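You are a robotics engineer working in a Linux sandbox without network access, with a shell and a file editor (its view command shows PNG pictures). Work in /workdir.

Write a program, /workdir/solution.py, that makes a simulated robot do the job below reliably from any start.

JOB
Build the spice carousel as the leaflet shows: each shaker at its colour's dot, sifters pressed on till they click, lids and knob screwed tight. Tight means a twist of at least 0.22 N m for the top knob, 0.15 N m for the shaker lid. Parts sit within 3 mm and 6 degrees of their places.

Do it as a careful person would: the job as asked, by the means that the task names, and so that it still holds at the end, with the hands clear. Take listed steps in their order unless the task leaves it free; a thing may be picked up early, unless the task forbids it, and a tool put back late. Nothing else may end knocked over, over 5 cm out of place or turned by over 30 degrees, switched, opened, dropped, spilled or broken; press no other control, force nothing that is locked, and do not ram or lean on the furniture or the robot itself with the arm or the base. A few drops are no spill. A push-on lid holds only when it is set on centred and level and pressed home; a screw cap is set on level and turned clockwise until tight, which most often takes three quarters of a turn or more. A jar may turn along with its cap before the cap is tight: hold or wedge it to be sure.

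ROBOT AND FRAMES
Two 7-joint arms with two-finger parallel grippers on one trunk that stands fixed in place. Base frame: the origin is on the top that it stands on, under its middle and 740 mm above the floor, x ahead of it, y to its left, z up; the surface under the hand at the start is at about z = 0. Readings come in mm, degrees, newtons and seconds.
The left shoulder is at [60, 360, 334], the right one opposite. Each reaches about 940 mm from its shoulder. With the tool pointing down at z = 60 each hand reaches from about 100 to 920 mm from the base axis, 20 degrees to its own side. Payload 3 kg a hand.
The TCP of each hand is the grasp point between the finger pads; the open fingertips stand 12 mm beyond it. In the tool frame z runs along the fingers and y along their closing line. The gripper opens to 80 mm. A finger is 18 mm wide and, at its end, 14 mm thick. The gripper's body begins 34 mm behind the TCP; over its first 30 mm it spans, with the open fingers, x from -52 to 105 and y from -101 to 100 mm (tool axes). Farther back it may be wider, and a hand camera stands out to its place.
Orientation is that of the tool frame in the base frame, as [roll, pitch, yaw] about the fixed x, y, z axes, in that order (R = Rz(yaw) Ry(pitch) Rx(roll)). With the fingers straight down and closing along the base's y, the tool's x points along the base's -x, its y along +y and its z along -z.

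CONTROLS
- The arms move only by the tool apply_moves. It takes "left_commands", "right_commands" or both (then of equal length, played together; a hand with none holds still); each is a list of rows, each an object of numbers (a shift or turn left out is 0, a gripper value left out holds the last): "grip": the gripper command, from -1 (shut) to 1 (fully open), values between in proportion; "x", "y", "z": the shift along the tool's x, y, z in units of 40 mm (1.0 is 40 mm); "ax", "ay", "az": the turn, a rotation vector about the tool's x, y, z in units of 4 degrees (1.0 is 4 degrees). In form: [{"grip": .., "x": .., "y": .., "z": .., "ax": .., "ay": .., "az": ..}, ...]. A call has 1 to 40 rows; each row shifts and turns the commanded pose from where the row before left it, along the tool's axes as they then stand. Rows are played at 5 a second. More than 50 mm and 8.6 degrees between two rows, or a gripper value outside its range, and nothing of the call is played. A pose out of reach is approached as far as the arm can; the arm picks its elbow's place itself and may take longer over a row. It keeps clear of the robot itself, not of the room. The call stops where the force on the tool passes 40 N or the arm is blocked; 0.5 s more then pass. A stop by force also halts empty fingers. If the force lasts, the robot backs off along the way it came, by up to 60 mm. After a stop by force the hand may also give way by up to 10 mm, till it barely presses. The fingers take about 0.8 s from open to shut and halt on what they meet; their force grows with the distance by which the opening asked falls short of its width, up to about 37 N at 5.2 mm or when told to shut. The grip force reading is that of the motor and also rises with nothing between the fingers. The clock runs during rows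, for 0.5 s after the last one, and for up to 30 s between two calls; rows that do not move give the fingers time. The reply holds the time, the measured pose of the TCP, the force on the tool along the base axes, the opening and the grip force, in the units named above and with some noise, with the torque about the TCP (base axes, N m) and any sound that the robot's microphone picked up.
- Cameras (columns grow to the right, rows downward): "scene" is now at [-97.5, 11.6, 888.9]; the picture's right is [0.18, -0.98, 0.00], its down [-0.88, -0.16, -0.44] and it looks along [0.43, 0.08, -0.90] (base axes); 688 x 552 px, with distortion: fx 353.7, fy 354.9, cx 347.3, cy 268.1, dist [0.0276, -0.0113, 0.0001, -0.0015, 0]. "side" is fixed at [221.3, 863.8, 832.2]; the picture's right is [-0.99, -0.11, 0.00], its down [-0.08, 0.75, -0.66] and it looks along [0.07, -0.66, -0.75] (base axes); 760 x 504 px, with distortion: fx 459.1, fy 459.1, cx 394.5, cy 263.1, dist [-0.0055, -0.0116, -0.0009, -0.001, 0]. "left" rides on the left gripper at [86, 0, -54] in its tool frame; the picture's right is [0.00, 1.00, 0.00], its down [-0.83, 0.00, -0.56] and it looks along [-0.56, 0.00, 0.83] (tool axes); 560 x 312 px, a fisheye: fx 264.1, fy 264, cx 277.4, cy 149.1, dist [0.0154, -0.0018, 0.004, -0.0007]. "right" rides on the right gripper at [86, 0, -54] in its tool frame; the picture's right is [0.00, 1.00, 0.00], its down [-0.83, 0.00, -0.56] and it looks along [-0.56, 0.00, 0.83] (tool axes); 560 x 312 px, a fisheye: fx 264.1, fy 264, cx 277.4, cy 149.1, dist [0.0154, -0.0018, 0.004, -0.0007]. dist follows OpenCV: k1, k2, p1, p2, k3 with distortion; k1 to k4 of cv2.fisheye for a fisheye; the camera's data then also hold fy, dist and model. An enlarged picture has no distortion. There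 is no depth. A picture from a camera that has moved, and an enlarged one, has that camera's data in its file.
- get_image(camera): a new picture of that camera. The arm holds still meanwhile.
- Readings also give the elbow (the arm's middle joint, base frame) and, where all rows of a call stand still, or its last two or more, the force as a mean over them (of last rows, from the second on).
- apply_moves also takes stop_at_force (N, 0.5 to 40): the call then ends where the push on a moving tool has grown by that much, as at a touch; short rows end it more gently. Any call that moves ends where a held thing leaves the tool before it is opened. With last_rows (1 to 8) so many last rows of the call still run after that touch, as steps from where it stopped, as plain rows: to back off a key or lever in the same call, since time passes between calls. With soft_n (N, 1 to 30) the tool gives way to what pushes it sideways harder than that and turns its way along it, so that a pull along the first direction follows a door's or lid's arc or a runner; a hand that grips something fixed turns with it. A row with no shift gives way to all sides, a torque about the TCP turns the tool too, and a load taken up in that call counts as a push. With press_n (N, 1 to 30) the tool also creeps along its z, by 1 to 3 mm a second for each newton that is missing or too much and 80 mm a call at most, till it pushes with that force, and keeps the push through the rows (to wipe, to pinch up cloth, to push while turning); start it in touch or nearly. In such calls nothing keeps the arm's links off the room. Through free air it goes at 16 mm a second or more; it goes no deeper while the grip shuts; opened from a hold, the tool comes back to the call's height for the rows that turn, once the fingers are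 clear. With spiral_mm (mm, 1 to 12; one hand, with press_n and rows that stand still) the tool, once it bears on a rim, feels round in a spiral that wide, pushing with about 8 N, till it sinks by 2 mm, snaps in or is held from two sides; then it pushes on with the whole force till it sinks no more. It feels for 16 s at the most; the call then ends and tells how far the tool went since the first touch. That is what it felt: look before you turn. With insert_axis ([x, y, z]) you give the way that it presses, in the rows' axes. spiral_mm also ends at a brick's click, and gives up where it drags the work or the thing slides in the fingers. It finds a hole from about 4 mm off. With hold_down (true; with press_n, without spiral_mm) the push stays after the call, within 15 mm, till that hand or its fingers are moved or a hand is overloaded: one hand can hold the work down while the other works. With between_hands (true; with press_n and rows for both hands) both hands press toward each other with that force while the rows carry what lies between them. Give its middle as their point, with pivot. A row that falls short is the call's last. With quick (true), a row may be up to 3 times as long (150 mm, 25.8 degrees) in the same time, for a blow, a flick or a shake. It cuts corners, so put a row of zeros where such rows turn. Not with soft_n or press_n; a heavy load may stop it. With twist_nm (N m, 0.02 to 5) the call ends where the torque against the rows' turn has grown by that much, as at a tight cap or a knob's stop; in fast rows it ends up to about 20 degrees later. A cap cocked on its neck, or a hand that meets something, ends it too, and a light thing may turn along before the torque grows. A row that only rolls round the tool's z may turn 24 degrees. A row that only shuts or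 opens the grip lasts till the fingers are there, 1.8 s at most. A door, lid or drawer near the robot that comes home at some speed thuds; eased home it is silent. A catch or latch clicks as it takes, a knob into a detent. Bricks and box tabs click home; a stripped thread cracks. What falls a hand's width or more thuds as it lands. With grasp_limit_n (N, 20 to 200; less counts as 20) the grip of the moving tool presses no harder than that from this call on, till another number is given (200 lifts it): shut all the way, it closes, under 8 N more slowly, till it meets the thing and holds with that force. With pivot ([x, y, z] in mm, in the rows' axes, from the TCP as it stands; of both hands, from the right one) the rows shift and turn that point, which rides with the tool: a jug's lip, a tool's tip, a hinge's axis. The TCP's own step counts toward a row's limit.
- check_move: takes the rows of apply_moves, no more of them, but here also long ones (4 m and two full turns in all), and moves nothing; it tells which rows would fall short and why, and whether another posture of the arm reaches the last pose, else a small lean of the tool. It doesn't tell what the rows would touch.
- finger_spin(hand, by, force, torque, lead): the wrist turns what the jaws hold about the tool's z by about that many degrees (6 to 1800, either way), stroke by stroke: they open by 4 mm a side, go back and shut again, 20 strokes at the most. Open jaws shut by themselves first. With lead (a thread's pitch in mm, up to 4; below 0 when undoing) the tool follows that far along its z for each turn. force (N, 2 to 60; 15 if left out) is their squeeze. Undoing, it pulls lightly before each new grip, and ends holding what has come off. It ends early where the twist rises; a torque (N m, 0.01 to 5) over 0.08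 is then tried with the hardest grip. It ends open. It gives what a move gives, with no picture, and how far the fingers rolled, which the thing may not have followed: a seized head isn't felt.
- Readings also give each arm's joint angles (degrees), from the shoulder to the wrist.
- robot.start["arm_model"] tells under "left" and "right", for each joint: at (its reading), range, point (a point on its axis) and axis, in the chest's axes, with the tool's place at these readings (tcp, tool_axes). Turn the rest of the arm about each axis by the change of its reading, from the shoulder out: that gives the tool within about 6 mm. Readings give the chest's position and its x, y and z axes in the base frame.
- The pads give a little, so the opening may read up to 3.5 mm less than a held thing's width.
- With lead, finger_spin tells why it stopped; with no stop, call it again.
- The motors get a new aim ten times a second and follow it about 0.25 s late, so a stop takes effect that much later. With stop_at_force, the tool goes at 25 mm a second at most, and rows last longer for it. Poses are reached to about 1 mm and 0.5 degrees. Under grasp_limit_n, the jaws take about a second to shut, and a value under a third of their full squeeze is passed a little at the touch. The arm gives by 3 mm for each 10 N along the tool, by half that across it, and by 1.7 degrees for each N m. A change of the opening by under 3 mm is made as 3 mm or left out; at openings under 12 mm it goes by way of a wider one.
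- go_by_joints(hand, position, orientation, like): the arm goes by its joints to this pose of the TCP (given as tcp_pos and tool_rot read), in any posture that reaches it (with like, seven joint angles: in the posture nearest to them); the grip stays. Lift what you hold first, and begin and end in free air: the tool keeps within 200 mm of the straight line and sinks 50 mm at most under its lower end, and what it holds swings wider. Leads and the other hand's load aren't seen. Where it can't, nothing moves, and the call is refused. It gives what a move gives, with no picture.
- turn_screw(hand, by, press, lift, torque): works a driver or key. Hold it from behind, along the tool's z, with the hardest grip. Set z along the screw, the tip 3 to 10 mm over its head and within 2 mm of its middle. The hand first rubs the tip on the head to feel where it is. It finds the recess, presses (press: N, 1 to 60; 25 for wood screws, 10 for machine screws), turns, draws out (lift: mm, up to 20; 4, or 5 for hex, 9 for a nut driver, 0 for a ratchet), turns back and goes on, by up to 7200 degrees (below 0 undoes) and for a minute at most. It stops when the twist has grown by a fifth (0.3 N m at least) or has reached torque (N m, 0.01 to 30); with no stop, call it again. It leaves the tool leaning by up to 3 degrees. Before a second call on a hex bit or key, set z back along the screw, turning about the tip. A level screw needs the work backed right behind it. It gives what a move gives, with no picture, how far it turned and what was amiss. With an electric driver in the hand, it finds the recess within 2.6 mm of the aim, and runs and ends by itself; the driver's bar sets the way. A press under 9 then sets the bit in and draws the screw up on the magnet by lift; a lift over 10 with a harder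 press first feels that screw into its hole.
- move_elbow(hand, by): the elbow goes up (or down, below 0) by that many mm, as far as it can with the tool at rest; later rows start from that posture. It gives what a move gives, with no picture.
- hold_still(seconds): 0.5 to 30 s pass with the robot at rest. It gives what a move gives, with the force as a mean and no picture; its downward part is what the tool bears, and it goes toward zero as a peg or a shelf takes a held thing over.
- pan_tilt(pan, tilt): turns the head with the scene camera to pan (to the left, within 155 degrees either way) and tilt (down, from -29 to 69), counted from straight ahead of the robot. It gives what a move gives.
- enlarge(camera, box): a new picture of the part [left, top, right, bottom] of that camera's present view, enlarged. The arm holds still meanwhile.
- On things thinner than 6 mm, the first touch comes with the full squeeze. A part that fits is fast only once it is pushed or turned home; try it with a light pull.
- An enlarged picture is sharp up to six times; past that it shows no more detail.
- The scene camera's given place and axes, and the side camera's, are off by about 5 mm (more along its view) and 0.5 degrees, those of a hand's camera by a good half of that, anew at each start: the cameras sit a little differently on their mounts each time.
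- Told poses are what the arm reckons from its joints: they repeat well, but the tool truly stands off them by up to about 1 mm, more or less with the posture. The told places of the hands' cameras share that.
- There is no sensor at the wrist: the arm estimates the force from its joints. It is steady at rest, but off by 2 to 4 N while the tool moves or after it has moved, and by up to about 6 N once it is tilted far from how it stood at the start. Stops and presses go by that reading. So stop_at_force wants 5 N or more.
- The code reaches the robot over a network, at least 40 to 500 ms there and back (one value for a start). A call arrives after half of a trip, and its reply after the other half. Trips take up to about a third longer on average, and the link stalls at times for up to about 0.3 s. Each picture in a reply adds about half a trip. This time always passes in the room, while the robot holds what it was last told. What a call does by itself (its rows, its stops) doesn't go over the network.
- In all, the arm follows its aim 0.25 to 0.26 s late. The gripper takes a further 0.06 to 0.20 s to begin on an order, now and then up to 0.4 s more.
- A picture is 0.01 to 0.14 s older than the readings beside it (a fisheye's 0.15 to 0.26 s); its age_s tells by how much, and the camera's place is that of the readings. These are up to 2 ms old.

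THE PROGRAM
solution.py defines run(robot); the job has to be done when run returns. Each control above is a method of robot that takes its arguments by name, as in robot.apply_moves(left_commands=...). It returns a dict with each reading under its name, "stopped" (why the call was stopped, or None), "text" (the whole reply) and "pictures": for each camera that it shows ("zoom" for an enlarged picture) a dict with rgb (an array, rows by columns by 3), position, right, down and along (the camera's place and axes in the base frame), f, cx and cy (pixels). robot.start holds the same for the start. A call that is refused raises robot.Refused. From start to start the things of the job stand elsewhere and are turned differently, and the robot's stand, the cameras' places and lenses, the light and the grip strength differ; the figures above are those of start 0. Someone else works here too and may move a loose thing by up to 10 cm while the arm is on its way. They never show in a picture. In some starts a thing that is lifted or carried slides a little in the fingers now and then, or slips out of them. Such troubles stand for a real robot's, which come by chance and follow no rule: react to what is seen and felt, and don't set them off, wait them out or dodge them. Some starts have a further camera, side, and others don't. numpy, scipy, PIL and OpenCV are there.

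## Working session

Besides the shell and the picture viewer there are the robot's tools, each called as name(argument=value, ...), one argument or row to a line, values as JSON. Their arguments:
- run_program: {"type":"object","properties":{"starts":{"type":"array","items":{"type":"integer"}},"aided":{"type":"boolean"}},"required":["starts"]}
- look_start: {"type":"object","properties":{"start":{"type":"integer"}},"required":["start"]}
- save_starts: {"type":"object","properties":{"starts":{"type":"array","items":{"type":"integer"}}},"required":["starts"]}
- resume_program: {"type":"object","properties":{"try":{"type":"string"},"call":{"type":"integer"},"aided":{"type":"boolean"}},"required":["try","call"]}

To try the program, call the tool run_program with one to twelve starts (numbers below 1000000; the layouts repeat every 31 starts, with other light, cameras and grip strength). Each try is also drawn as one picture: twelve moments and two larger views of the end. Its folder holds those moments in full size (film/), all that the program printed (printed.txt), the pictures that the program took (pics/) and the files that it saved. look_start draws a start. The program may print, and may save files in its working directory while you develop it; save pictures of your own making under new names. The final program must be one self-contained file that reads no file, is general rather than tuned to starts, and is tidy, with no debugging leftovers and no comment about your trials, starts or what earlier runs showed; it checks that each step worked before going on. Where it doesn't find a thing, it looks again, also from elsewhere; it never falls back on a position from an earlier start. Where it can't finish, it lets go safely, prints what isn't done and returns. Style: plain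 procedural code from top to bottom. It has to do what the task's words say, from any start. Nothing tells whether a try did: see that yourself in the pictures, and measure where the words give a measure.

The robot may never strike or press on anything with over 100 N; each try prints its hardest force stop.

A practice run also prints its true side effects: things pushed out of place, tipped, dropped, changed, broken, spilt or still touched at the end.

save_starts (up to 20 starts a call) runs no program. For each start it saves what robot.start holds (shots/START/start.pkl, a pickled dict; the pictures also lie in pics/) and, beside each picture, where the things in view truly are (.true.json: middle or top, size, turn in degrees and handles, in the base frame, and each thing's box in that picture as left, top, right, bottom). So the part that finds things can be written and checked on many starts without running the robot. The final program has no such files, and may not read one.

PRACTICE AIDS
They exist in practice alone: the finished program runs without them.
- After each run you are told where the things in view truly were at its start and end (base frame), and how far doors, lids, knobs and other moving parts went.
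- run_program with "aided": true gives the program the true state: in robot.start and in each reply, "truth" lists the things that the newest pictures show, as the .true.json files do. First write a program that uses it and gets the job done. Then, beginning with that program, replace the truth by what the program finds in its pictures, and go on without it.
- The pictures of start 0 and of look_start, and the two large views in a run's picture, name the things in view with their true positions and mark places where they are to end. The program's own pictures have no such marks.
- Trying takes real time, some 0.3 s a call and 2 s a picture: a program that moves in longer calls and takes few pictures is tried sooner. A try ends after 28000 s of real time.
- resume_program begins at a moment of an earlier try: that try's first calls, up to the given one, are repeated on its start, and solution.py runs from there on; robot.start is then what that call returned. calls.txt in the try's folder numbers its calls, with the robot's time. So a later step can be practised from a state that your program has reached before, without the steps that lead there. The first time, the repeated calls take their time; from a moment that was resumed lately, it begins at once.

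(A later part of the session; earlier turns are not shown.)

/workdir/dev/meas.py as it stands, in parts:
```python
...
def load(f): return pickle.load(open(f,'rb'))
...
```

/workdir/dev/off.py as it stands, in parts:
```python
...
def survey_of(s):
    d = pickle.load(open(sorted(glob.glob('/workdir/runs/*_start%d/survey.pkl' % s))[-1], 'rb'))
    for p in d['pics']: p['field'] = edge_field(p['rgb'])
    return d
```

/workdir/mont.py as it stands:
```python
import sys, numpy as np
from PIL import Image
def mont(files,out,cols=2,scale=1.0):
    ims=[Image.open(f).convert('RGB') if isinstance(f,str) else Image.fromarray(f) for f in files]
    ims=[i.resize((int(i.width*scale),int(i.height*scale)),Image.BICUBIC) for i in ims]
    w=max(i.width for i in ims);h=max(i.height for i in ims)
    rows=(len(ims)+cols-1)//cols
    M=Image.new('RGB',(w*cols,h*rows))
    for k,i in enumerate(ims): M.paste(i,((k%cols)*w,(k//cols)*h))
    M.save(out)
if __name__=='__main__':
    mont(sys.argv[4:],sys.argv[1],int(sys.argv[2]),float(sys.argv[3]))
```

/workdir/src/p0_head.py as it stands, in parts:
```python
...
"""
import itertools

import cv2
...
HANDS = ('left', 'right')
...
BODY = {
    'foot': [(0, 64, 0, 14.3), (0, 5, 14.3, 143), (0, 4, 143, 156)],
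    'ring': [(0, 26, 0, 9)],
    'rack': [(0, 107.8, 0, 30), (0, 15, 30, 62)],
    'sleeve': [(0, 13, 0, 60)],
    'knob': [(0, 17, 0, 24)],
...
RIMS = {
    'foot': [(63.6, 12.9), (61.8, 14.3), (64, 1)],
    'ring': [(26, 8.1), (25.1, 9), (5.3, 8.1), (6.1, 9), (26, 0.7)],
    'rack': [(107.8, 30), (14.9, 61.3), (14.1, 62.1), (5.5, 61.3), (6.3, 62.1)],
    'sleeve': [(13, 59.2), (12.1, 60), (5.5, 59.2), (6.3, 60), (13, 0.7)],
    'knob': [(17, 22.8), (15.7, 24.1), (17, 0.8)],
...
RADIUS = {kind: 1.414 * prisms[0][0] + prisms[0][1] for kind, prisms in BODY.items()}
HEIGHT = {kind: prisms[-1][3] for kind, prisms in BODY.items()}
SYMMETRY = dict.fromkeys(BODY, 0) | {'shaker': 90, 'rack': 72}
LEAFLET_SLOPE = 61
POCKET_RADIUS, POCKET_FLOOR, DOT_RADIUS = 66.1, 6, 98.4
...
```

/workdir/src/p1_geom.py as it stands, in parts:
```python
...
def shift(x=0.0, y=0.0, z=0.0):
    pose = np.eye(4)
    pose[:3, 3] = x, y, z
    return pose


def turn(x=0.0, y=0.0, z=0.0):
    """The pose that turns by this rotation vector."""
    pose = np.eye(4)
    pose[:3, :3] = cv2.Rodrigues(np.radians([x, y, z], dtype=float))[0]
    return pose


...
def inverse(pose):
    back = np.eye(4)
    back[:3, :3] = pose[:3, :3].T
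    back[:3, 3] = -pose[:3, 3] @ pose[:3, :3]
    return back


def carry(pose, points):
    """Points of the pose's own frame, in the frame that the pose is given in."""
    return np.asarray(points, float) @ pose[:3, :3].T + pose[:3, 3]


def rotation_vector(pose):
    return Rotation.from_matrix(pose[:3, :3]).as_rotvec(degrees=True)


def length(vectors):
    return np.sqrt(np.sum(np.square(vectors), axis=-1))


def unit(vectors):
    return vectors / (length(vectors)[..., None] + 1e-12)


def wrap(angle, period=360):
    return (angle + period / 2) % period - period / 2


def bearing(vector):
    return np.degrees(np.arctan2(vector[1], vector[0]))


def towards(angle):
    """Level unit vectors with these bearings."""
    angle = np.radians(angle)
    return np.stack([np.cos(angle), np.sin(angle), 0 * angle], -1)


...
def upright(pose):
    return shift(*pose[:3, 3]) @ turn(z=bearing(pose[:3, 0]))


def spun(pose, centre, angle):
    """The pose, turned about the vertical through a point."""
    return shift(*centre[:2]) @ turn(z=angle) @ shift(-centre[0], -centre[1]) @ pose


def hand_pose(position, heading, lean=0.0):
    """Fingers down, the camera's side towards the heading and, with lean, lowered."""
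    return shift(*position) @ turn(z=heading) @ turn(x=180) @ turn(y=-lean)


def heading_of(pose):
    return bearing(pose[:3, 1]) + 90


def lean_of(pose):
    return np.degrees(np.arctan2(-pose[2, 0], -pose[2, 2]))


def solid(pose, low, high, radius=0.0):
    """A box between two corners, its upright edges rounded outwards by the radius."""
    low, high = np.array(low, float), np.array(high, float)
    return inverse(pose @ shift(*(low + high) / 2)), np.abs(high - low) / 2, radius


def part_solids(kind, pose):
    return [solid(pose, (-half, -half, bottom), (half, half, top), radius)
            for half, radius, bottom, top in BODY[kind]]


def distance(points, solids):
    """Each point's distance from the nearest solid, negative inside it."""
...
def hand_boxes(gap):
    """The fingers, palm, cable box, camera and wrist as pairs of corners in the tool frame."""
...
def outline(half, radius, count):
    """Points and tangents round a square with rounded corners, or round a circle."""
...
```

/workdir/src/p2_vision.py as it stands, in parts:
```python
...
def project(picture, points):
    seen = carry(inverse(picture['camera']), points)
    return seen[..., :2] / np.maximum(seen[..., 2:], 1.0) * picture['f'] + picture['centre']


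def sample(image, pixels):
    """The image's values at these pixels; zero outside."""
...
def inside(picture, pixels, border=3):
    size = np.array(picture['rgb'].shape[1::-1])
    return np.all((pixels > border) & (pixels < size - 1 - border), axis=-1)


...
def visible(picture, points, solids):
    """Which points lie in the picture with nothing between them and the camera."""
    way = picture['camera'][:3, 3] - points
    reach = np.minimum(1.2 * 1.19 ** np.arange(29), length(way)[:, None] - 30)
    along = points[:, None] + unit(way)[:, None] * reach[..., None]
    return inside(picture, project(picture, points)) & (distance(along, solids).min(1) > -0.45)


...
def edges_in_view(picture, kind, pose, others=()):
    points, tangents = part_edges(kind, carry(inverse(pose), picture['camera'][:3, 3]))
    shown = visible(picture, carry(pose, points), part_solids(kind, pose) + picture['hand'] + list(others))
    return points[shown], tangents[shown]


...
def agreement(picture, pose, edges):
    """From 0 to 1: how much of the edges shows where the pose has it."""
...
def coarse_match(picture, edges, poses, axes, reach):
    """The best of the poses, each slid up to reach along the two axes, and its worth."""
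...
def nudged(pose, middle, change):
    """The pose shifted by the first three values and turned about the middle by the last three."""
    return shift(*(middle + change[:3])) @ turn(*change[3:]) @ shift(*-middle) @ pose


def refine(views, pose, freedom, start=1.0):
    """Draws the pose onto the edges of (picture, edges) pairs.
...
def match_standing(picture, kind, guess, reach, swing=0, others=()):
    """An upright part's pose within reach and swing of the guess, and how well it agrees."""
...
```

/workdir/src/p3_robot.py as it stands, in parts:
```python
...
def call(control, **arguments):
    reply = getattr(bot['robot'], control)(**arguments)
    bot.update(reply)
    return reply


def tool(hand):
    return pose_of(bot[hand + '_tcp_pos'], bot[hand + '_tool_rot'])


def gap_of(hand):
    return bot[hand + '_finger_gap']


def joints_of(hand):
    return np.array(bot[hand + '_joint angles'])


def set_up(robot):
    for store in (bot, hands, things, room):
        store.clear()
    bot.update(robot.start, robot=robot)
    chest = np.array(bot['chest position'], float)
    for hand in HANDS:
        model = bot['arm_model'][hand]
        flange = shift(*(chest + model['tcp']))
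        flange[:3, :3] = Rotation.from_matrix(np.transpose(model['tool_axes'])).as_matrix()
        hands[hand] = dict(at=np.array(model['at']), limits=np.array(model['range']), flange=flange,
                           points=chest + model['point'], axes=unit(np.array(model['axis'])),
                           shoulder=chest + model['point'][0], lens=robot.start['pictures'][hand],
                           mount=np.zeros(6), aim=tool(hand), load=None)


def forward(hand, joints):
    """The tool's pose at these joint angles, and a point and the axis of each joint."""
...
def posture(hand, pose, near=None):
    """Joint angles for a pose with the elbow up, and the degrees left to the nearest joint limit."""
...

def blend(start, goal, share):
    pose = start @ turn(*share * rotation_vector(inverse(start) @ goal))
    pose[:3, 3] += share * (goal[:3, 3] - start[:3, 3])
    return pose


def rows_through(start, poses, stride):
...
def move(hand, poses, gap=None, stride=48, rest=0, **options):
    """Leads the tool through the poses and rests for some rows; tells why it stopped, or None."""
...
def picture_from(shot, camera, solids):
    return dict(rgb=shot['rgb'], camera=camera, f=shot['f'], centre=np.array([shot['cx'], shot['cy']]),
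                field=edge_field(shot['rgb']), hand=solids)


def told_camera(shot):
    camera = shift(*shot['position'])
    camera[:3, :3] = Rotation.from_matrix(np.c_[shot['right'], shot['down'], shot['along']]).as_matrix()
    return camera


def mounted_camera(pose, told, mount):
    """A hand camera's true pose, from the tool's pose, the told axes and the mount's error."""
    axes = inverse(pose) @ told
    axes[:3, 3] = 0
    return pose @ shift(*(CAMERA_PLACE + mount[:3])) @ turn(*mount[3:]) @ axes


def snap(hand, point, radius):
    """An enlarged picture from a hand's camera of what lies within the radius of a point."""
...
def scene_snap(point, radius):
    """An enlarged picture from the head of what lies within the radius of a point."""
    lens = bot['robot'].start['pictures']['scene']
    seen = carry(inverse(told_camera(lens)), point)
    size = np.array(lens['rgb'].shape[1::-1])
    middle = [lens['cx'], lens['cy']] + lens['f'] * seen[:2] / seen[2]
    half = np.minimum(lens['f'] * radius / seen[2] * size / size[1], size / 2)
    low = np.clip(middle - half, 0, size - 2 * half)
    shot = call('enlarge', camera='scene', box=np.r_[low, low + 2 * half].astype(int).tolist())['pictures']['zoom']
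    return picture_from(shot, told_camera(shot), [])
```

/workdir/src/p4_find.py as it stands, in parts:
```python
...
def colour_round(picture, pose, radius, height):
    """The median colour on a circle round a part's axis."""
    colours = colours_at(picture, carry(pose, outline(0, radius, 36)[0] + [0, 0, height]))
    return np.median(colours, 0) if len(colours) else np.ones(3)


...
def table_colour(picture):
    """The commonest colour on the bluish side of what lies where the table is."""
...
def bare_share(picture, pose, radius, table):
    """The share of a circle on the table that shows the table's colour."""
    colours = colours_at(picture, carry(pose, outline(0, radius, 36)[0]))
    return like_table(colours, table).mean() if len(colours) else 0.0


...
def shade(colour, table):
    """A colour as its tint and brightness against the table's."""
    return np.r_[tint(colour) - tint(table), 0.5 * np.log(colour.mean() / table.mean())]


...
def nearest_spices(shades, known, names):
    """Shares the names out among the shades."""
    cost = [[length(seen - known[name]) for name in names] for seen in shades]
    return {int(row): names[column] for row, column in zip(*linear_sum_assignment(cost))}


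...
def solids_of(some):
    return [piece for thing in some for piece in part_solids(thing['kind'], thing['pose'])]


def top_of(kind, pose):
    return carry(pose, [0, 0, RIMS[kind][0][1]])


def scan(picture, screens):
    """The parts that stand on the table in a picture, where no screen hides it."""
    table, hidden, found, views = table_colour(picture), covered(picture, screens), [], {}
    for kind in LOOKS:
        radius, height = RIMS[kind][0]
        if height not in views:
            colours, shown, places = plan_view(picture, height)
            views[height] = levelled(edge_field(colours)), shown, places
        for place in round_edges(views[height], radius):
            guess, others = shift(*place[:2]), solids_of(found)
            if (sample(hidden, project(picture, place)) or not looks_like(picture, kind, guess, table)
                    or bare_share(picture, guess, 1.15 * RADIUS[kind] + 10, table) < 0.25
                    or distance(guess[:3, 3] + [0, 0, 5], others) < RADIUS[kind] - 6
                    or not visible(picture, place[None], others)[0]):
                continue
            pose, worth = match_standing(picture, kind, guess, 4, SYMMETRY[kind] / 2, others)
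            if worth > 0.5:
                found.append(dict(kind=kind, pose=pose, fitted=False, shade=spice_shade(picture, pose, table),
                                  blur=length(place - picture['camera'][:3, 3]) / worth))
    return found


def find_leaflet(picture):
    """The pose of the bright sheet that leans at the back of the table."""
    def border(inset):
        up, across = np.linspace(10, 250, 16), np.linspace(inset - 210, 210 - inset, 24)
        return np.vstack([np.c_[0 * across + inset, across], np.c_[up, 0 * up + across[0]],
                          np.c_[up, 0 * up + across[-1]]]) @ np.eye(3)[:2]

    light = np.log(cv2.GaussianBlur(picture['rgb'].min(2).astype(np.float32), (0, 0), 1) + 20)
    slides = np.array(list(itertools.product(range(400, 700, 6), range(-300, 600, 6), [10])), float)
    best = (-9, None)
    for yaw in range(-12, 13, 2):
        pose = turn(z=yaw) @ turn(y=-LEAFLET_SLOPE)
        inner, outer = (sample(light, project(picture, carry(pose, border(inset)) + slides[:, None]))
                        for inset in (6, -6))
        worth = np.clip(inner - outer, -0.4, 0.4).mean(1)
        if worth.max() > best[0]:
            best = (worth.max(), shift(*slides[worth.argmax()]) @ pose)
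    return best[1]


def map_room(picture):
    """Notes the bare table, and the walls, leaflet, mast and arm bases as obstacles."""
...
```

View /workdir/v/a.png

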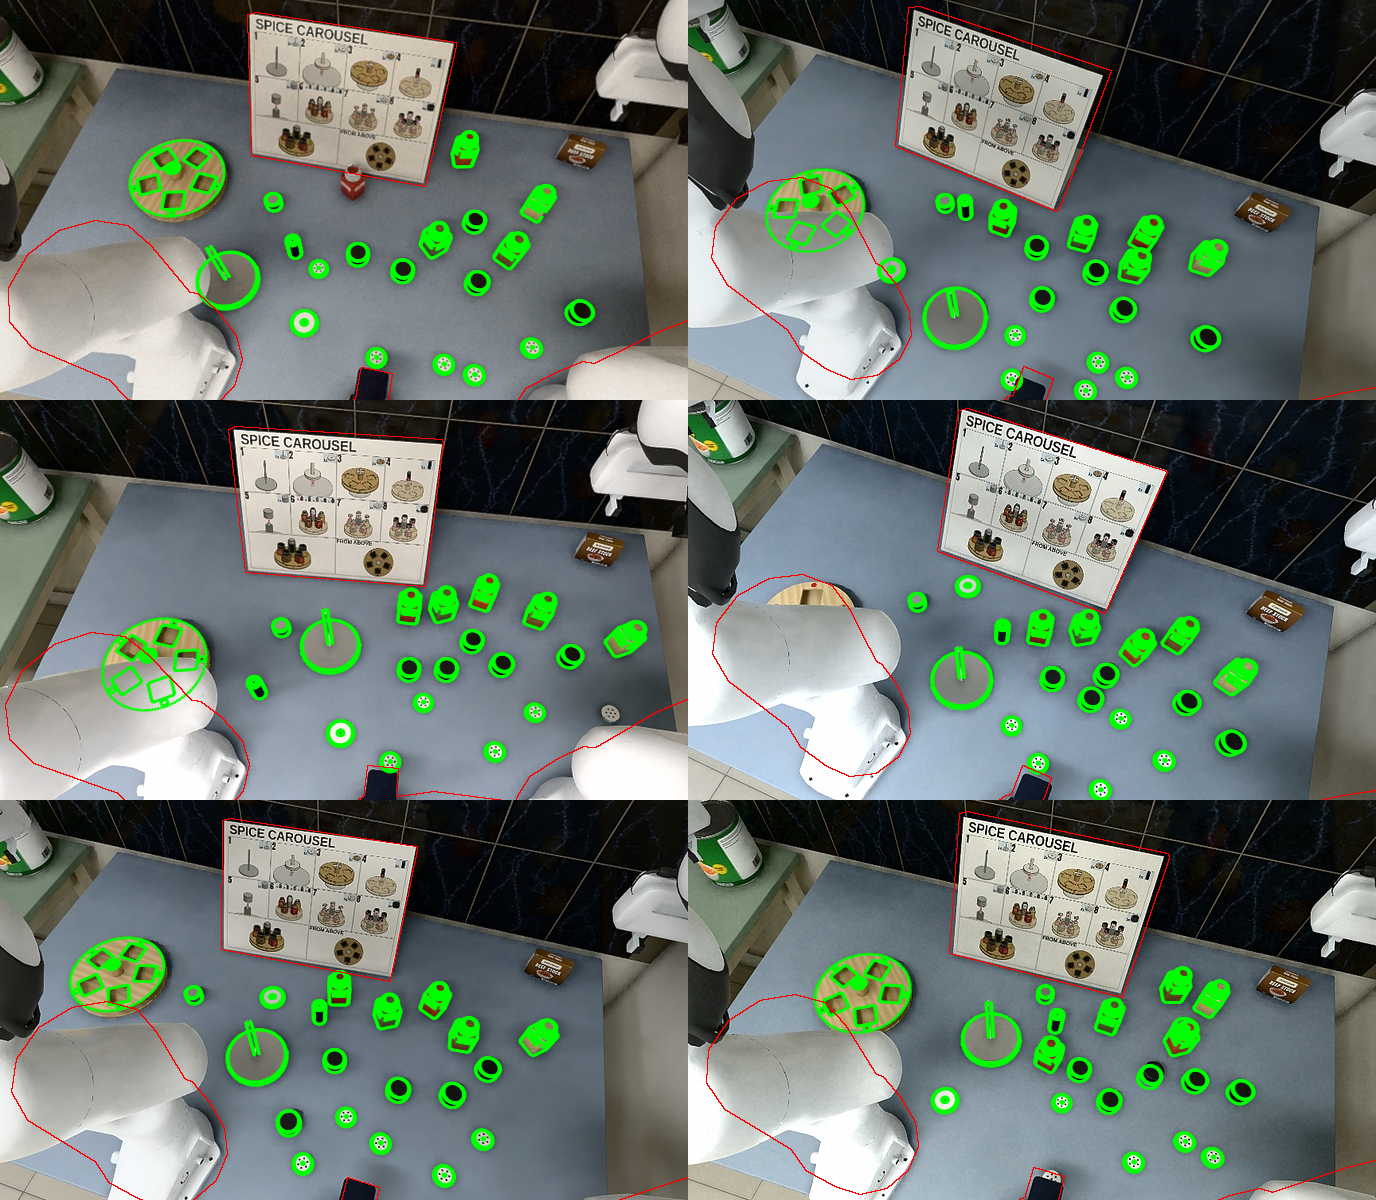

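```bash
cd /workdir; ls runs/007_start6 runs/005_start0 | tr '\n' ' '; python3 - <<'E'
exec(open('/workdir/dev/off.py').read())
fs=glob.glob('runs/007_start6/e*over*.pkl')+glob.glob('runs/007_start6/e*sleeve*.pkl')[-1:]+glob.glob('runs/007_start6/e*heldrack*.pkl')[-1:]+glob.glob('runs/007_start6/e*heldknob*.pkl')[-1:]+glob.glob('runs/007_start6/e*heldsleeve*.pkl')[-1:]
mont(['runs/004_start0/o_tip.png']+[pickle.load(open(f,'rb'))['rgb'] for f in fs],'v/a.png',3,0.75)
E
```

```text
runs/005_start0: c0_s.pkl c0_s.png c0_w.pkl c0_w.png c10_s.pkl c10_s.png c10_w.pkl c10_w.png c11_s.pkl c11_s.png c11_w.pkl c11_w.png c1_s.pkl c1_s.png c1_w.pkl c1_w.png c4_s.pkl c4_s.png c4_w.pkl c4_w.png c5_s.pkl c5_s.png c5_w.pkl c5_w.png c6_s.pkl c6_s.png c6_w.pkl c6_w.png c7_s.pkl c7_s.png c7_w.pkl c7_w.png c8_s.pkl c8_s.png c8_w.pkl c8_w.png c9_s.pkl c9_s.png c9_w.pkl c9_w.png calls.txt film film.png o_jarA.pkl o_jarA.png o_jarB.pkl o_jarB.png o_jarC.pkl o_jarC.png o_jarD.pkl o_jarD.png o_jarE.pkl o_jarE.png o_lidA.pkl o_lidA.png o_lidB.pkl o_lidB.png o_mastA.pkl o_mastA.png o_sifA.pkl o_sifA.png o_sleeveA.pkl o_sleeveA.png o_tipB.pkl o_tipB.png pics printed.txt r0.pkl r0.png r0_h.pkl r0_h.png r1.pkl r1.png r1_h.pkl r1_h.png r2.pkl r2.png r2_h.pkl r2_h.png r3.pkl r3.png r3_h.pkl r3_h.png r4.pkl r4.png r4_h.pkl r4_h.png r6.pkl r6.png r6_h.pkl r6_h.png solution.py  runs/007_start6: calls.txt e01_cal.jpg e01_cal.pkl e02_cal.jpg e02_cal.pkl e03_cal.jpg e03_cal.pkl e04_cal.jpg e04_cal.pkl e05_cal.jpg e05_cal.pkl e06_cal.jpg e06_cal.pkl e07_foot.jpg e07_foot.pkl e08_ring.jpg e08_ring.pkl e09_heldring.jpg e09_heldring.pkl e10_over.jpg e10_over.pkl e11_ring.jpg e11_ring.pkl e12_foot.jpg e12_foot.pkl e13_rack.jpg e13_rack.pkl e14_heldrack.jpg e14_heldrack.pkl e15_heldrack.jpg e15_heldrack.pkl e16_rack.jpg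 e16_rack.pkl e17_sleeve.jpg e17_sleeve.pkl e18_heldsleeve.jpg e18_heldsleeve.pkl e19_sleeve.jpg e19_sleeve.pkl e20_knob.jpg e20_knob.pkl e21_heldknob.jpg e21_heldknob.pkl film film.png pics printed.txt s_end.jpg solution.py 
```

View /workdir/v/a.png

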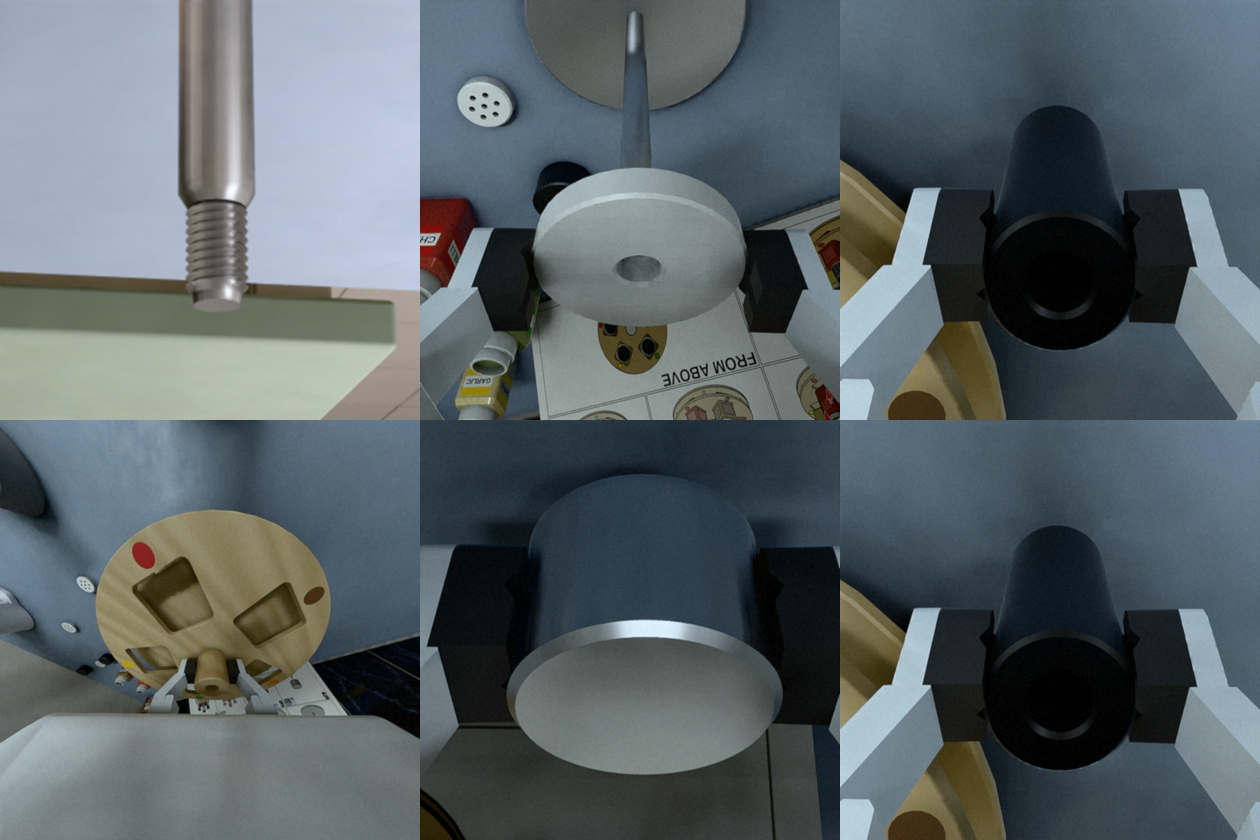

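```bash
cd /workdir; python3 - <<'E'
h=open('src/p0_head.py').read()
h=h.replace('import itertools\n','import functools\nimport itertools\n')
h=h[:h.index('LEAFLET_SLOPE = 61')]+'''# Tints and brightness of the spices and of their dots, against the table's colour.
SPICES = {'paprika': (0.75, 0.7, -0.1), 'oregano': (-0.13, 0.7, -0.16), 'garlic': (0.2, 0.45, 0.1),
          'chilli': (1.0, 0.2, -0.22), 'cumin': (0.3, 0.55, -0.18)}
DOTS = {'paprika': (0.75, 1.7, 0.0), 'oregano': (-0.9, 0.9, -0.2), 'garlic': (0.3, 2.0, 0.1),
        'chilli': (1.6, 0.3, -0.2), 'cumin': (0.55, 1.1, -0.3)}
COUNT = dict.fromkeys(BODY, 1) | {'shaker': 5, 'sifter': 5, 'lid': 5}

# Where the fingers take each part: (height, width).
GRIP = {'foot': (128, 10), 'ring': (13.5, 51), 'rack': (58, 29.5), 'sleeve': (54, 25), 'knob': (16, 33.5),
        'shaker': (76, 35.5), 'sifter': (14.5, 35.5), 'lid': (22, 43)}
# How each part is fitted: the height of its seat on the part that bears it, how far above the
# seat it first meets something, how far above it comes to rest, and the leans that suit the hand.
ANY_LEAN = (0, -12, 12, -25, 25, -40)
FIT = {
    'ring': dict(seat=14.3, meets=142, rests=0, leans=ANY_LEAN),
    'rack': dict(seat=23.3, meets=133, rests=0, leans=ANY_LEAN),
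    'sleeve': dict(seat=62, meets=71, rests=0, leans=ANY_LEAN),
    'knob': dict(seat=60, meets=11.5, rests=8, leans=(0, 12), pitch=1.25, torque=0.45, stroke=240),
    'shaker': dict(seat=6, meets=24, rests=0, leans=(12, 20, 28)),
    'sifter': dict(seat=75.5, meets=7.5, rests=6, leans=(12, 20, 28)),
    'lid': dict(seat=-10.2, meets=20.2, rests=3.6, leans=(12, 20, 28), pitch=2.5, torque=0.36, stroke=100),
}
POCKET_RADIUS, DOT_RADIUS = 66.1, 98.4
LEAFLET_SLOPE = 61
LOWEST_OVER_ROD = 125.5                      # of the TCP, with the palm clear of the rod's tip
TABLE_X, TABLE_Y = (-40, 820), (-700, 900)   # where parts are looked for
PARK = {'left': ((290, 700, 400), 240), 'right': ((430, -330, 400), 180)}

# The hand camera's nominal place in the tool frame.
CAMERA_PLACE, CAMERA_TURN = (86.4, 0, -54.35), (-34.25, 0, 90.08)

bot = {}      # the robot, its newest readings and what is known of the table
hands = {}    # for each hand: its arm, camera, commanded pose and what it holds
things = []   # the parts that have been found
room = []     # fixed obstacles


class Setback(Exception):
    """A step has not worked and has to be tried anew."""


'''
open('src/p0_head.py','w').write(h)

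s=open('src/p3_robot.py').read()
s=s.replace('''    bot.update(reply)
    return reply
''','''    bot.update(reply)
    bot['heard'] += ''.join(line for line in reply['text'].splitlines() if line.startswith('heard'))
    return reply
''')
s=s.replace("bot.update(robot.start, robot=robot)","bot.update(robot.start, robot=robot, heard='', head_error=np.eye(4), site=None)")
s=s.replace("mount=np.zeros(6), aim=tool(hand), load=None)","mount=np.zeros(6), aim=tool(hand), load=None)\n        hands[hand]['parked'] = arm_solids(hand, posture(hand, hand_pose(*PARK[hand]))[0])")
s=s.replace('''def blend(start''','''def arm_solids(hand, joints):
    pose, points, axes = forward(hand, joints)
    links = [(points[1] - 80 * axes[1], points[1] + 80 * axes[1], 70), (points[1], points[2], 70),
             (points[3] - 60 * axes[3], points[3] + 60 * axes[3], 70), (points[3], points[4], 70),
             (points[4], carry(pose, [0, 0, -200]), 70), (carry(pose, [0, 0, -150]), carry(pose, [0, 0, -40]), 110)]
    solids = []
    for start, end, radius in links:
        way = end - start
        along = shift(*start) @ turn(z=bearing(way)) @ turn(y=bearing([way[2], length(way[:2])]))
        solids.append(solid(along, (0, 0, -55), (0, 0, length(way) + 55), radius))
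    return solids


def blend(start''')
s=s.replace("return picture_from(shot, told_camera(shot), [])","return picture_from(shot, bot['head_error'] @ told_camera(shot), [])")
open('src/p3_robot.py','w').write(s)

s=open('src/p4_find.py').read()
s=s.replace("if (sample(hidden, project(picture, place)) or not","if (sample(hidden, project(picture, guess[:3, 3])) or not")
s=s.replace('''def find_leaflet''','''def loose(kind=None):
    return [thing for thing in things if not thing['fitted'] and kind in (None, thing['kind'])]


def fitted(kind=None):
    return [thing for thing in things if thing['fitted'] and kind in (None, thing['kind'])]


def forget(thing):
    things[:] = [other for other in things if other is not thing]


def place_of(thing):
    return thing['pose'][:3, 3]


def apart(point, other):
    """The level distance between points."""
    return length((np.asarray(point) - other)[..., :2])


def take_in(picture):
    """Brings the list of loose things up to date with a picture."""
    table, limits = table_colour(picture), bot['table']
    for old in loose():
        radius, height = RIMS[old['kind']][0]
        if (inside(picture, project(picture, top_of(old['kind'], old['pose'])), 12)
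                and bare_share(picture, old['pose'] @ shift(z=height), 0.6 * radius, table) > 0.75):
            forget(old)
    for new in scan(picture, room + picture['hand'] + solids_of(fitted())):
        x, y, _ = place_of(new)
        rivals = [old for old in loose()
                  if apart(place_of(old), place_of(new)) < 0.75 * (RADIUS[old['kind']] + RADIUS[new['kind']])]
        if (x < limits['back'] and limits['right'] < y < limits['left']
                and all(new['blur'] < 1.5 * old['blur'] for old in rivals)):
            for old in rivals:
                forget(old)
            things.append(dict(new, seen=bot['time_s']))


def find_leaflet''')
open('src/p4_find.py','w').write(s)
E
cat > src/p5_plan.py <<'E'
# ---------------------------------------------------------------- planning

@functools.cache
def hand_points(gap):
    """Points all over the hand, in the tool frame."""
    pieces = []
    for low, high in hand_boxes(gap):
        steps = [np.linspace(start, end, int(abs(end - start) / 13) + 2) for start, end in zip(low, high)]
        grid = np.stack(np.meshgrid(*steps), -1).reshape(-1, 3)
        pieces.append(grid[np.any(np.isclose(grid, low) | np.isclose(grid, high), 1)])
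    return np.vstack(pieces)


@functools.cache
def part_points(kind):
    """Points on a part's sides and underside, in its own frame."""
    pieces = []
    for half, radius, bottom, top in BODY[kind]:
        rim = outline(half, radius, int(radius / 2) + 6)[0]
        pieces += [rim + [0, 0, height] for height in np.linspace(bottom, top, int((top - bottom) / 15) + 2)]
        pieces += [rim * share + [0, 0, bottom] for share in np.arange(0, 1, 14 / (half + radius))]
    return np.vstack(pieces)


def other_hand(hand):
    return HANDS[hand == 'left']


def obstacles(hand, near, *ignored):
    """The room, the other arm and the things round a point, or all things if that is None."""
    around = [thing for thing in things if not any(thing is other for other in ignored)
              and (near is None or apart(place_of(thing), near) < 230 + RADIUS[thing['kind']])]
    return solids_of(around) + room + hands[other_hand(hand)]['parked']


def ease(hand, poses, points, solids, floor=0.0):
    """The least room that the arm and these points of the tool have in the poses.

    A joint near its limit counts as little room. The search ends once it is under the floor.
    """
    joints, least = None, 40.0
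    for pose in poses:
        joints, spare = posture(hand, pose, joints)
        least = min(least, 2.5 * (spare - 2))
        if least > floor:
            bones = forward(hand, joints)[1]
            arm = np.vstack([np.linspace(bones[3], bones[4], 6), carry(pose, [0, 0, -215])])
            away = distance(np.vstack([arm, carry(pose, points)]), solids)
            least = min(least, away[:7].min() - 62, away[7:].min())
        if least <= floor:
            break
    return least


def hands_for(point):
    """The hands that may reach a point, the better placed one first."""
    def awkwardness(hand):
        return abs(apart(point, hands[hand]['shoulder']) - 540) - 110 * (bot.get('working') == hand)

    return sorted((hand for hand in HANDS if apart(point, hands[hand]['shoulder']) < 940), key=awkwardness)


def opening(kind):
    return GRIP[kind][1] + 13


def grasps(hand, thing, lean):
    """(ease, tool pose) for taking a thing with this lean, the best first."""
    kind, slant = thing['kind'], np.radians(lean)
    height = max(GRIP[kind][0], 12 * np.cos(slant) + 9.5 * abs(np.sin(slant)) + 1.3)
    solids, points, ways = obstacles(hand, place_of(thing), thing), hand_points(opening(kind)), []
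    swing = bearing(place_of(thing) - hands[hand]['shoulder'])
    for heading in bearing(thing['pose'][:3, 0]) + np.arange(0, 360, 10):
        pose = hand_pose([*place_of(thing)[:2], height], heading, lean)
        worth = ease(hand, [pose], points, solids)
        if worth > 0:
            loaded = np.vstack([points, carry(inverse(pose) @ thing['pose'], part_points(kind))])
            out = pose @ shift(z=-70)
            worth = min(worth, ease(hand, [pose @ shift(z=-30), out, shift(z=50) @ out], loaded, solids))
        if worth > 0:
            ways.append((min(worth, 14) - abs(wrap(heading - swing - 180)) / 300, pose))
    return sorted(ways, key=lambda way: -way[0])


def seat_on(mate, kind, pocket=None):
    """The place of a part of this kind on the fitted part that bears it."""
    offset = shift(z=FIT[kind]['seat'])
    if pocket is not None:
        offset = turn(z=72 * pocket) @ shift(POCKET_RADIUS) @ offset
    return dict(FIT[kind], mate=mate, offset=offset)


def spot_at(point):
    """A place on the table, in the form of a seat."""
    return dict(mate=None, offset=shift(*point[:2]), meets=0, rests=0, leans=ANY_LEAN)


def seat_pose(seat):
    return seat['mate']['pose'] @ seat['offset'] if seat['mate'] else seat['offset']


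def lowest_pose(kind, grip, seat, angle):
    """The tool's pose with the part on the seat, turned by the angle, or as near as the rod allows."""
    pose = seat_pose(seat) @ turn(z=angle) @ inverse(grip)
    if seat['mate'] and kind in ('ring', 'rack'):
        pose[2, 3] = LOWEST_OVER_ROD
    return pose


def hover_height(seat):
    """How far above its seat a part is held for the last look."""
    return max(seat['meets'] + 40, 128 - seat_pose(seat)[2, 3])


def best_placing(hand, thing, grip, seat):
    """(ease, angle, free turn from there) of the best way to set a held part on a seat."""
    kind, goal = thing['kind'], seat_pose(seat)
    beneath = [part for part in fitted() if seat['mate'] and apart(place_of(part), goal[:3, 3]) < 10]
    solids, points = obstacles(hand, goal[:3, 3], thing, *beneath), hand_points(opening(kind))
    if not seat['mate']:
        points = np.vstack([points, carry(grip, part_points(kind))])
    angles, eases = np.arange(0, -360, -90 if seat['mate'] and kind == 'shaker' else -10), []
    for angle in angles:
        pose = lowest_pose(kind, grip, seat, angle)
        hover = shift(z=hover_height(seat)) @ goal @ turn(z=angle) @ inverse(grip)
        eases.append(min(ease(hand, [pose, shift(z=30) @ pose, hover], points, solids), 14))
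    ways = []
    for index, angle in enumerate(angles):
        worth, stroke = eases[index], 0
        if 'pitch' in seat:
            while stroke < seat['stroke'] and eases[(index + stroke // 10 + 1) % 36] > 3:
                stroke += 10
            worth = (min(worth, 3) + 7 * stroke / seat['stroke']) * (stroke >= 30 and worth > 3)
        ways.append((worth, angle, stroke))
    return max(ways)


def plan_carry(thing, seats):
    """(hand, grasp, seat) by which a thing best gets to one of the seats, or None."""
    best = (1.5, None)
    for lean in seats[0]['leans']:
        for hand in hands_for(place_of(thing)):
            ways = grasps(hand, thing, lean)[:12 if thing['kind'] == 'shaker' else 1]
            for seat, (worth, grasp) in itertools.product(seats, ways):
                if worth > best[0]:
                    worth = min(worth, best_placing(hand, thing, inverse(grasp) @ thing['pose'], seat)[0])
                if worth > best[0]:
                    best = (worth, (hand, grasp, seat))
                if best[0] > 7.5:
                    return best[1]
    return best[1]


def berth(kind):
    """How far from the carousel's axis a loose part has to stand."""
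    return RADIUS[kind] + (RADIUS['foot'] + 20 if kind in ('ring', 'rack') else RADIUS['rack'] + 32)


def free_spots(thing):
    """Places where a thing can be put down out of the way and taken up again with ease."""
    kind, places = thing['kind'], bot['table']['places']
    others = solids_of(other for other in things if other is not thing)
    space = distance(places + [0, 0, 5], others + room) - RADIUS[kind]
    reach = apart(places, hands['right' if COUNT[kind] > 1 else 'left']['shoulder'])
    cost = apart(places, place_of(thing)) + 4 * np.maximum(abs(reach - 540) - 110, 0) + 4 * np.maximum(70 - space, 0)
    fit = (bot['table']['bare'] > RADIUS[kind]) & (space > 25) & (apart(places, place_of(thing)) > 50)
    if kind != 'foot':
        fit &= apart(places, bot['site']) > berth(kind) + 15
    spots = []
    while fit.any() and len(spots) < 10:
        spot = places[np.where(fit, cost, np.inf).argmin()]
        fit &= apart(places, spot) > 70
        spots.append(spot_at(spot))
    return spots


def choose_site(foot):
    """Where to build: in reach of both hands, clear of the room, with the fewest things to move."""
    places = np.vstack([place_of(foot), bot['table']['places']])
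    left, right = (apart(places, hands[hand]['shoulder']) for hand in HANDS)
    lack = np.max([325 - left, left - 620, 460 - right, right - 650, 195 - distance(places + [0, 0, 130], room),
                   0 * left], 0)
    cost = lack / 5 + (apart(places, place_of(foot)) > 0) + abs(right - 560) / 300
    for thing in loose():
        if thing is not foot:
            cost += apart(places, place_of(thing)) < berth(thing['kind'])
    return places[cost.argmin()] * [1, 1, 0]


def polar(hand, pose):
    """A tool pose as reach and swing from the shoulder, height, roll and lean."""
    way = pose[:3, 3] - hands[hand]['shoulder']
    roll = wrap(heading_of(pose) - bearing(way) - 180)
    joint = np.sign(hands[hand]['axes'][6, 2]) * posture(hand, pose)[0][6]
    return np.array([length(way[:2]), bearing(way), pose[2, 3], joint + wrap(roll - joint), lean_of(pose)])


def route(hand, goal, gap):
    """Poses that lead up, across and down to the goal, clear of all that is known."""
    start, load = hands[hand]['aim'], hands[hand]['load']
    points = hand_points(round(gap))
    if load:
        points = np.vstack([points, carry(load['grip'], part_points(load['thing']['kind']))])
    solids = obstacles(hand, None, load and load['thing'])
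    ends = np.array([polar(hand, start), polar(hand, goal)])
    change = np.abs(ends[1] - ends[0])
    count = int(max(change[0] / 45, change[1] * ends[:, 0].max() / 2600, change[3] / 10, change[4] / 8)) + 1
    safe = HEIGHT['shaker'] + 17 + max(pose[2, 3] - carry(pose, points)[:, 2].min() for pose in (start, goal))
    enough = min(16, *(ease(hand, [pose], points, solids, -50) - 1.5 for pose in (start, goal)))
    best = (min(enough, 1), None)
    for rise, bulge in itertools.product((0, 40, 80, 130, 200), (0, -60, 60, -130, 130)):
        high = ends.copy()
        high[:, 2] = np.maximum(ends[:, 2], safe + rise)
        poses = [shift(z=up) @ start for up in np.arange(35, high[0, 2] - ends[0, 2], 35)]
        for share in np.linspace(0, 1, count + 1 + abs(bulge) // 20):
            reach, swing, height, roll, lean = high[0] + share * (high[1] - high[0])
            spot = hands[hand]['shoulder'] + (reach + bulge * np.sin(np.pi * share)) * towards(swing)
            poses.append(hand_pose([*spot[:2], height], swing + 180 + roll, lean))
        poses += [shift(z=up) @ goal for up in np.arange(35, high[1, 2] - ends[1, 2], 35)[::-1]]
        worth = ease(hand, poses, points, solids, best[0])
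        if worth > best[0]:
            best = (worth, poses + [goal])
        if worth >= enough:
            break
    if best[1] is None:
        raise Setback('no clear way for the %s hand' % hand)
    return best[1]


def view_pose(point, aside=0, only=None):
    """A hand and a pose of it from which its camera looks down on a point of the table."""
    point = np.array([*point[:2], 25.0])
    for lean, hand in itertools.product((-25, -8, -42, 10), only or hands_for(point)):
        solids = obstacles(hand, None)
        for extra in (0, 30, -30, 60, -60, 90, -90, 135, -135, 180):
            heading = bearing(point - hands[hand]['shoulder']) + 180 + aside + extra
            eye = point + 330 * unit(towards(heading) * np.tan(np.radians(lean + 28)) + [0, 0, 1])
            pose = hand_pose(eye - carry(hand_pose((0, 0, 0), heading, lean), CAMERA_PLACE), heading, lean)
            sight = distance(np.linspace(point, eye, 24), room + hands[other_hand(hand)]['parked'])
            if sight.min() > min(sight[0], 25) / 3 and ease(hand, [pose], hand_points(60), solids, 25) > 25:
                return hand, pose
    return None, None


E
cat > src/p6_look.py <<'E'
# ---------------------------------------------------------------- going about and looking

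def check_load(hand):
    load = hands[hand]['load']
    if load and gap_of(hand) < GRIP[load['thing']['kind']][1] - 5:
        raise Setback('the %s has slipped out of the fingers' % load['thing']['kind'])


def go(hand, poses, gap=None, **options):
    """A move through free air."""
    stopped = move(hand, poses, gap, **options)
    check_load(hand)
    if stopped:
        raise Setback('the %s hand was stopped: %s' % (hand, stopped))


def park(hand):
    goal = hand_pose(*PARK[hand])
    if length(tool(hand)[:3, 3] - goal[:3, 3]) > 15:
        if not room:
            go(hand, [shift(z=goal[2, 3] - tool(hand)[2, 3]) @ tool(hand)])
        go(hand, route(hand, goal, 80), 80, rest=1)


def travel(hand, goal, gap=None):
    """Takes a hand to a pose in free air, with the other one out of the way."""
    park(other_hand(hand))
    bot['working'] = hand
    step = inverse(hands[hand]['aim']) @ goal
    near = length(step[:2, 3]) < 20 and length(rotation_vector(step)) < 8
    poses = [goal] if near else route(hand, goal, max(gap or 0, gap_of(hand)))
    go(hand, poses, gap, stride=36 if hands[hand]['load'] else 48, rest=2)
    if length(tool(hand)[:3, 3] - goal[:3, 3]) > 2:
        go(hand, [goal], rest=2)
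    if length(tool(hand)[:3, 3] - goal[:3, 3]) > 6:
        raise Setback('the %s hand has not got where it should' % hand)


def raise_elbow(hand):
    """Brings the arm back to the posture that plans reckon with."""
    if abs(joints_of(hand)[2]) > 15:
        call('go_by_joints', hand=hand, position=bot[hand + '_tcp_pos'], orientation=bot[hand + '_tool_rot'],
             like=posture(hand, tool(hand))[0].tolist())
        hands[hand]['aim'] = tool(hand)
        move(hand, [], rest=2)


def look_round(point, aside=0, only=None):
    """Looks at the table round a point with a hand's camera."""
    hand, pose = view_pose(point, aside, only)
    if hand:
        travel(hand, pose, 80)
        raise_elbow(hand)
        take_in(snap(hand, [*point[:2], 25], 175))


def look_from_head():
    for hand in HANDS:
        park(hand)
    for x, y in itertools.product((190, 520), (-380, -50, 280, 610)):
        take_in(scene_snap((x, y, 0), 230))


def search(found, hints):
    """Looks at the hinted places and then all over the table, from two sides, till found() holds."""
    table = bot['table']
    grid = [np.array([x, y, 0]) for x in np.linspace(130, table['back'] - 140, 3)
            for y in np.linspace(table['right'] + 110, table['left'] - 130, 6)]
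    grid.sort(key=lambda place: apart(hints, place).min())
    for aside in (0, 100):
        for index, place in enumerate(list(hints) + grid):
            if found():
                return
            if index == len(hints) + 2:
                look_from_head()
            if not found():
                look_round(place, aside)
    if not found():
        raise Setback('a part is nowhere to be seen')


def confirm(thing, only=None):
    """Looks at a loose thing from near by. Gives it as it now stands, or None if it is not there."""
    for aside in (0, 100):
        began = bot['time_s']
        look_round(place_of(thing), aside, only)
        same = [other for other in loose(thing['kind'])
                if other['seen'] > began and apart(place_of(other), place_of(thing)) < 30]
        if same:
            return min(same, key=lambda other: apart(place_of(other), place_of(thing)))
        if not any(other is thing for other in things):
            return None
    forget(thing)
    return None


def locate(hand, thing, reach, swing=0):
    """A close look at an upright thing near its known pose: its pose and how well that agrees."""
    kind, load = thing['kind'], hands[hand]['load']
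    picture = snap(hand, carry(thing['pose'], [0, 0, 0.7 * RIMS[kind][0][1]]),
                   1.15 * max(RADIUS[kind], 0.55 * RIMS[kind][0][1]) + reach)
    screens = solids_of(other for other in things if other is not thing and other is not (load and load['thing'])
                        and apart(place_of(other), place_of(thing)) < 200)
    if load:
        screens += part_solids(load['thing']['kind'], tool(hand) @ load['grip'])
    bot['picture'] = picture
    return match_standing(picture, kind, thing['pose'], reach, swing, screens + room[2:])


def calibrate(hand):
    """Finds how the hand's camera sits on its mount, from several views of one part."""
    marks = [thing for thing in loose() if thing['kind'] in ('ring', 'sifter', 'lid', 'knob')]
    mark = marks and confirm(min(marks, key=lambda thing: abs(apart(place_of(thing), hands[hand]['shoulder']) - 500)
                                 + 60 * (thing['kind'] in ('lid', 'knob'))
                                 + 2 * max(170 - distance(place_of(thing), room), 0)), [hand])
    if not mark:
        raise Setback('no part to check the camera on')
    top, views = top_of(mark['kind'], mark['pose']) * [0, 0, 1], []
    swing, solids = bearing(place_of(mark) - hands[hand]['shoulder']), obstacles(hand, None)
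    for roll, lean, height, aside in ((60, 0, 150, 20), (60, -15, 70, -20), (10, -15, 150, 0), (0, 0, 70, 20),
                                      (-50, -15, 100, -20), (-100, 0, 70, 0), (-100, -15, 150, -30)):
        heading = swing + 180 + roll + np.sign(hands[hand]['axes'][6, 2]) * hands[hand]['limits'][6].mean() / 2
        for extra in (0, 40, 80):
            pose = hand_pose(place_of(mark) + top + [0, 0, height + extra] + aside * towards(heading + 90),
                             heading, lean)
            if ease(hand, [pose], hand_points(80), solids, 15) > 15:
                travel(hand, pose)
                seen, worth = locate(hand, mark, 8)
                if worth > 0.55:
                    views.append((bot['picture'], carry(inverse(bot['picture']['camera']), seen[:3, 3] + top)))
                break

    def misfit(values):
        errors = [values[:3] / 3, values[3:6] / 0.5, values[8:] / 1.0]
        for picture, seen in views:
            error = carry(inverse(mounted_camera(picture['tool'], picture['told'], values[:6])), values[6:] + top) - seen
            depth = error @ unit(seen)
            errors += [(error - depth * unit(seen)) / 0.12, [depth]]
        return np.concatenate(errors)

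    fit = least_squares(misfit, np.r_[np.zeros(6), place_of(mark)])
    if len(views) < 5 or np.abs(fit.fun).max() > 6:
        raise Setback('the views of the %s do not agree' % mark['kind'])
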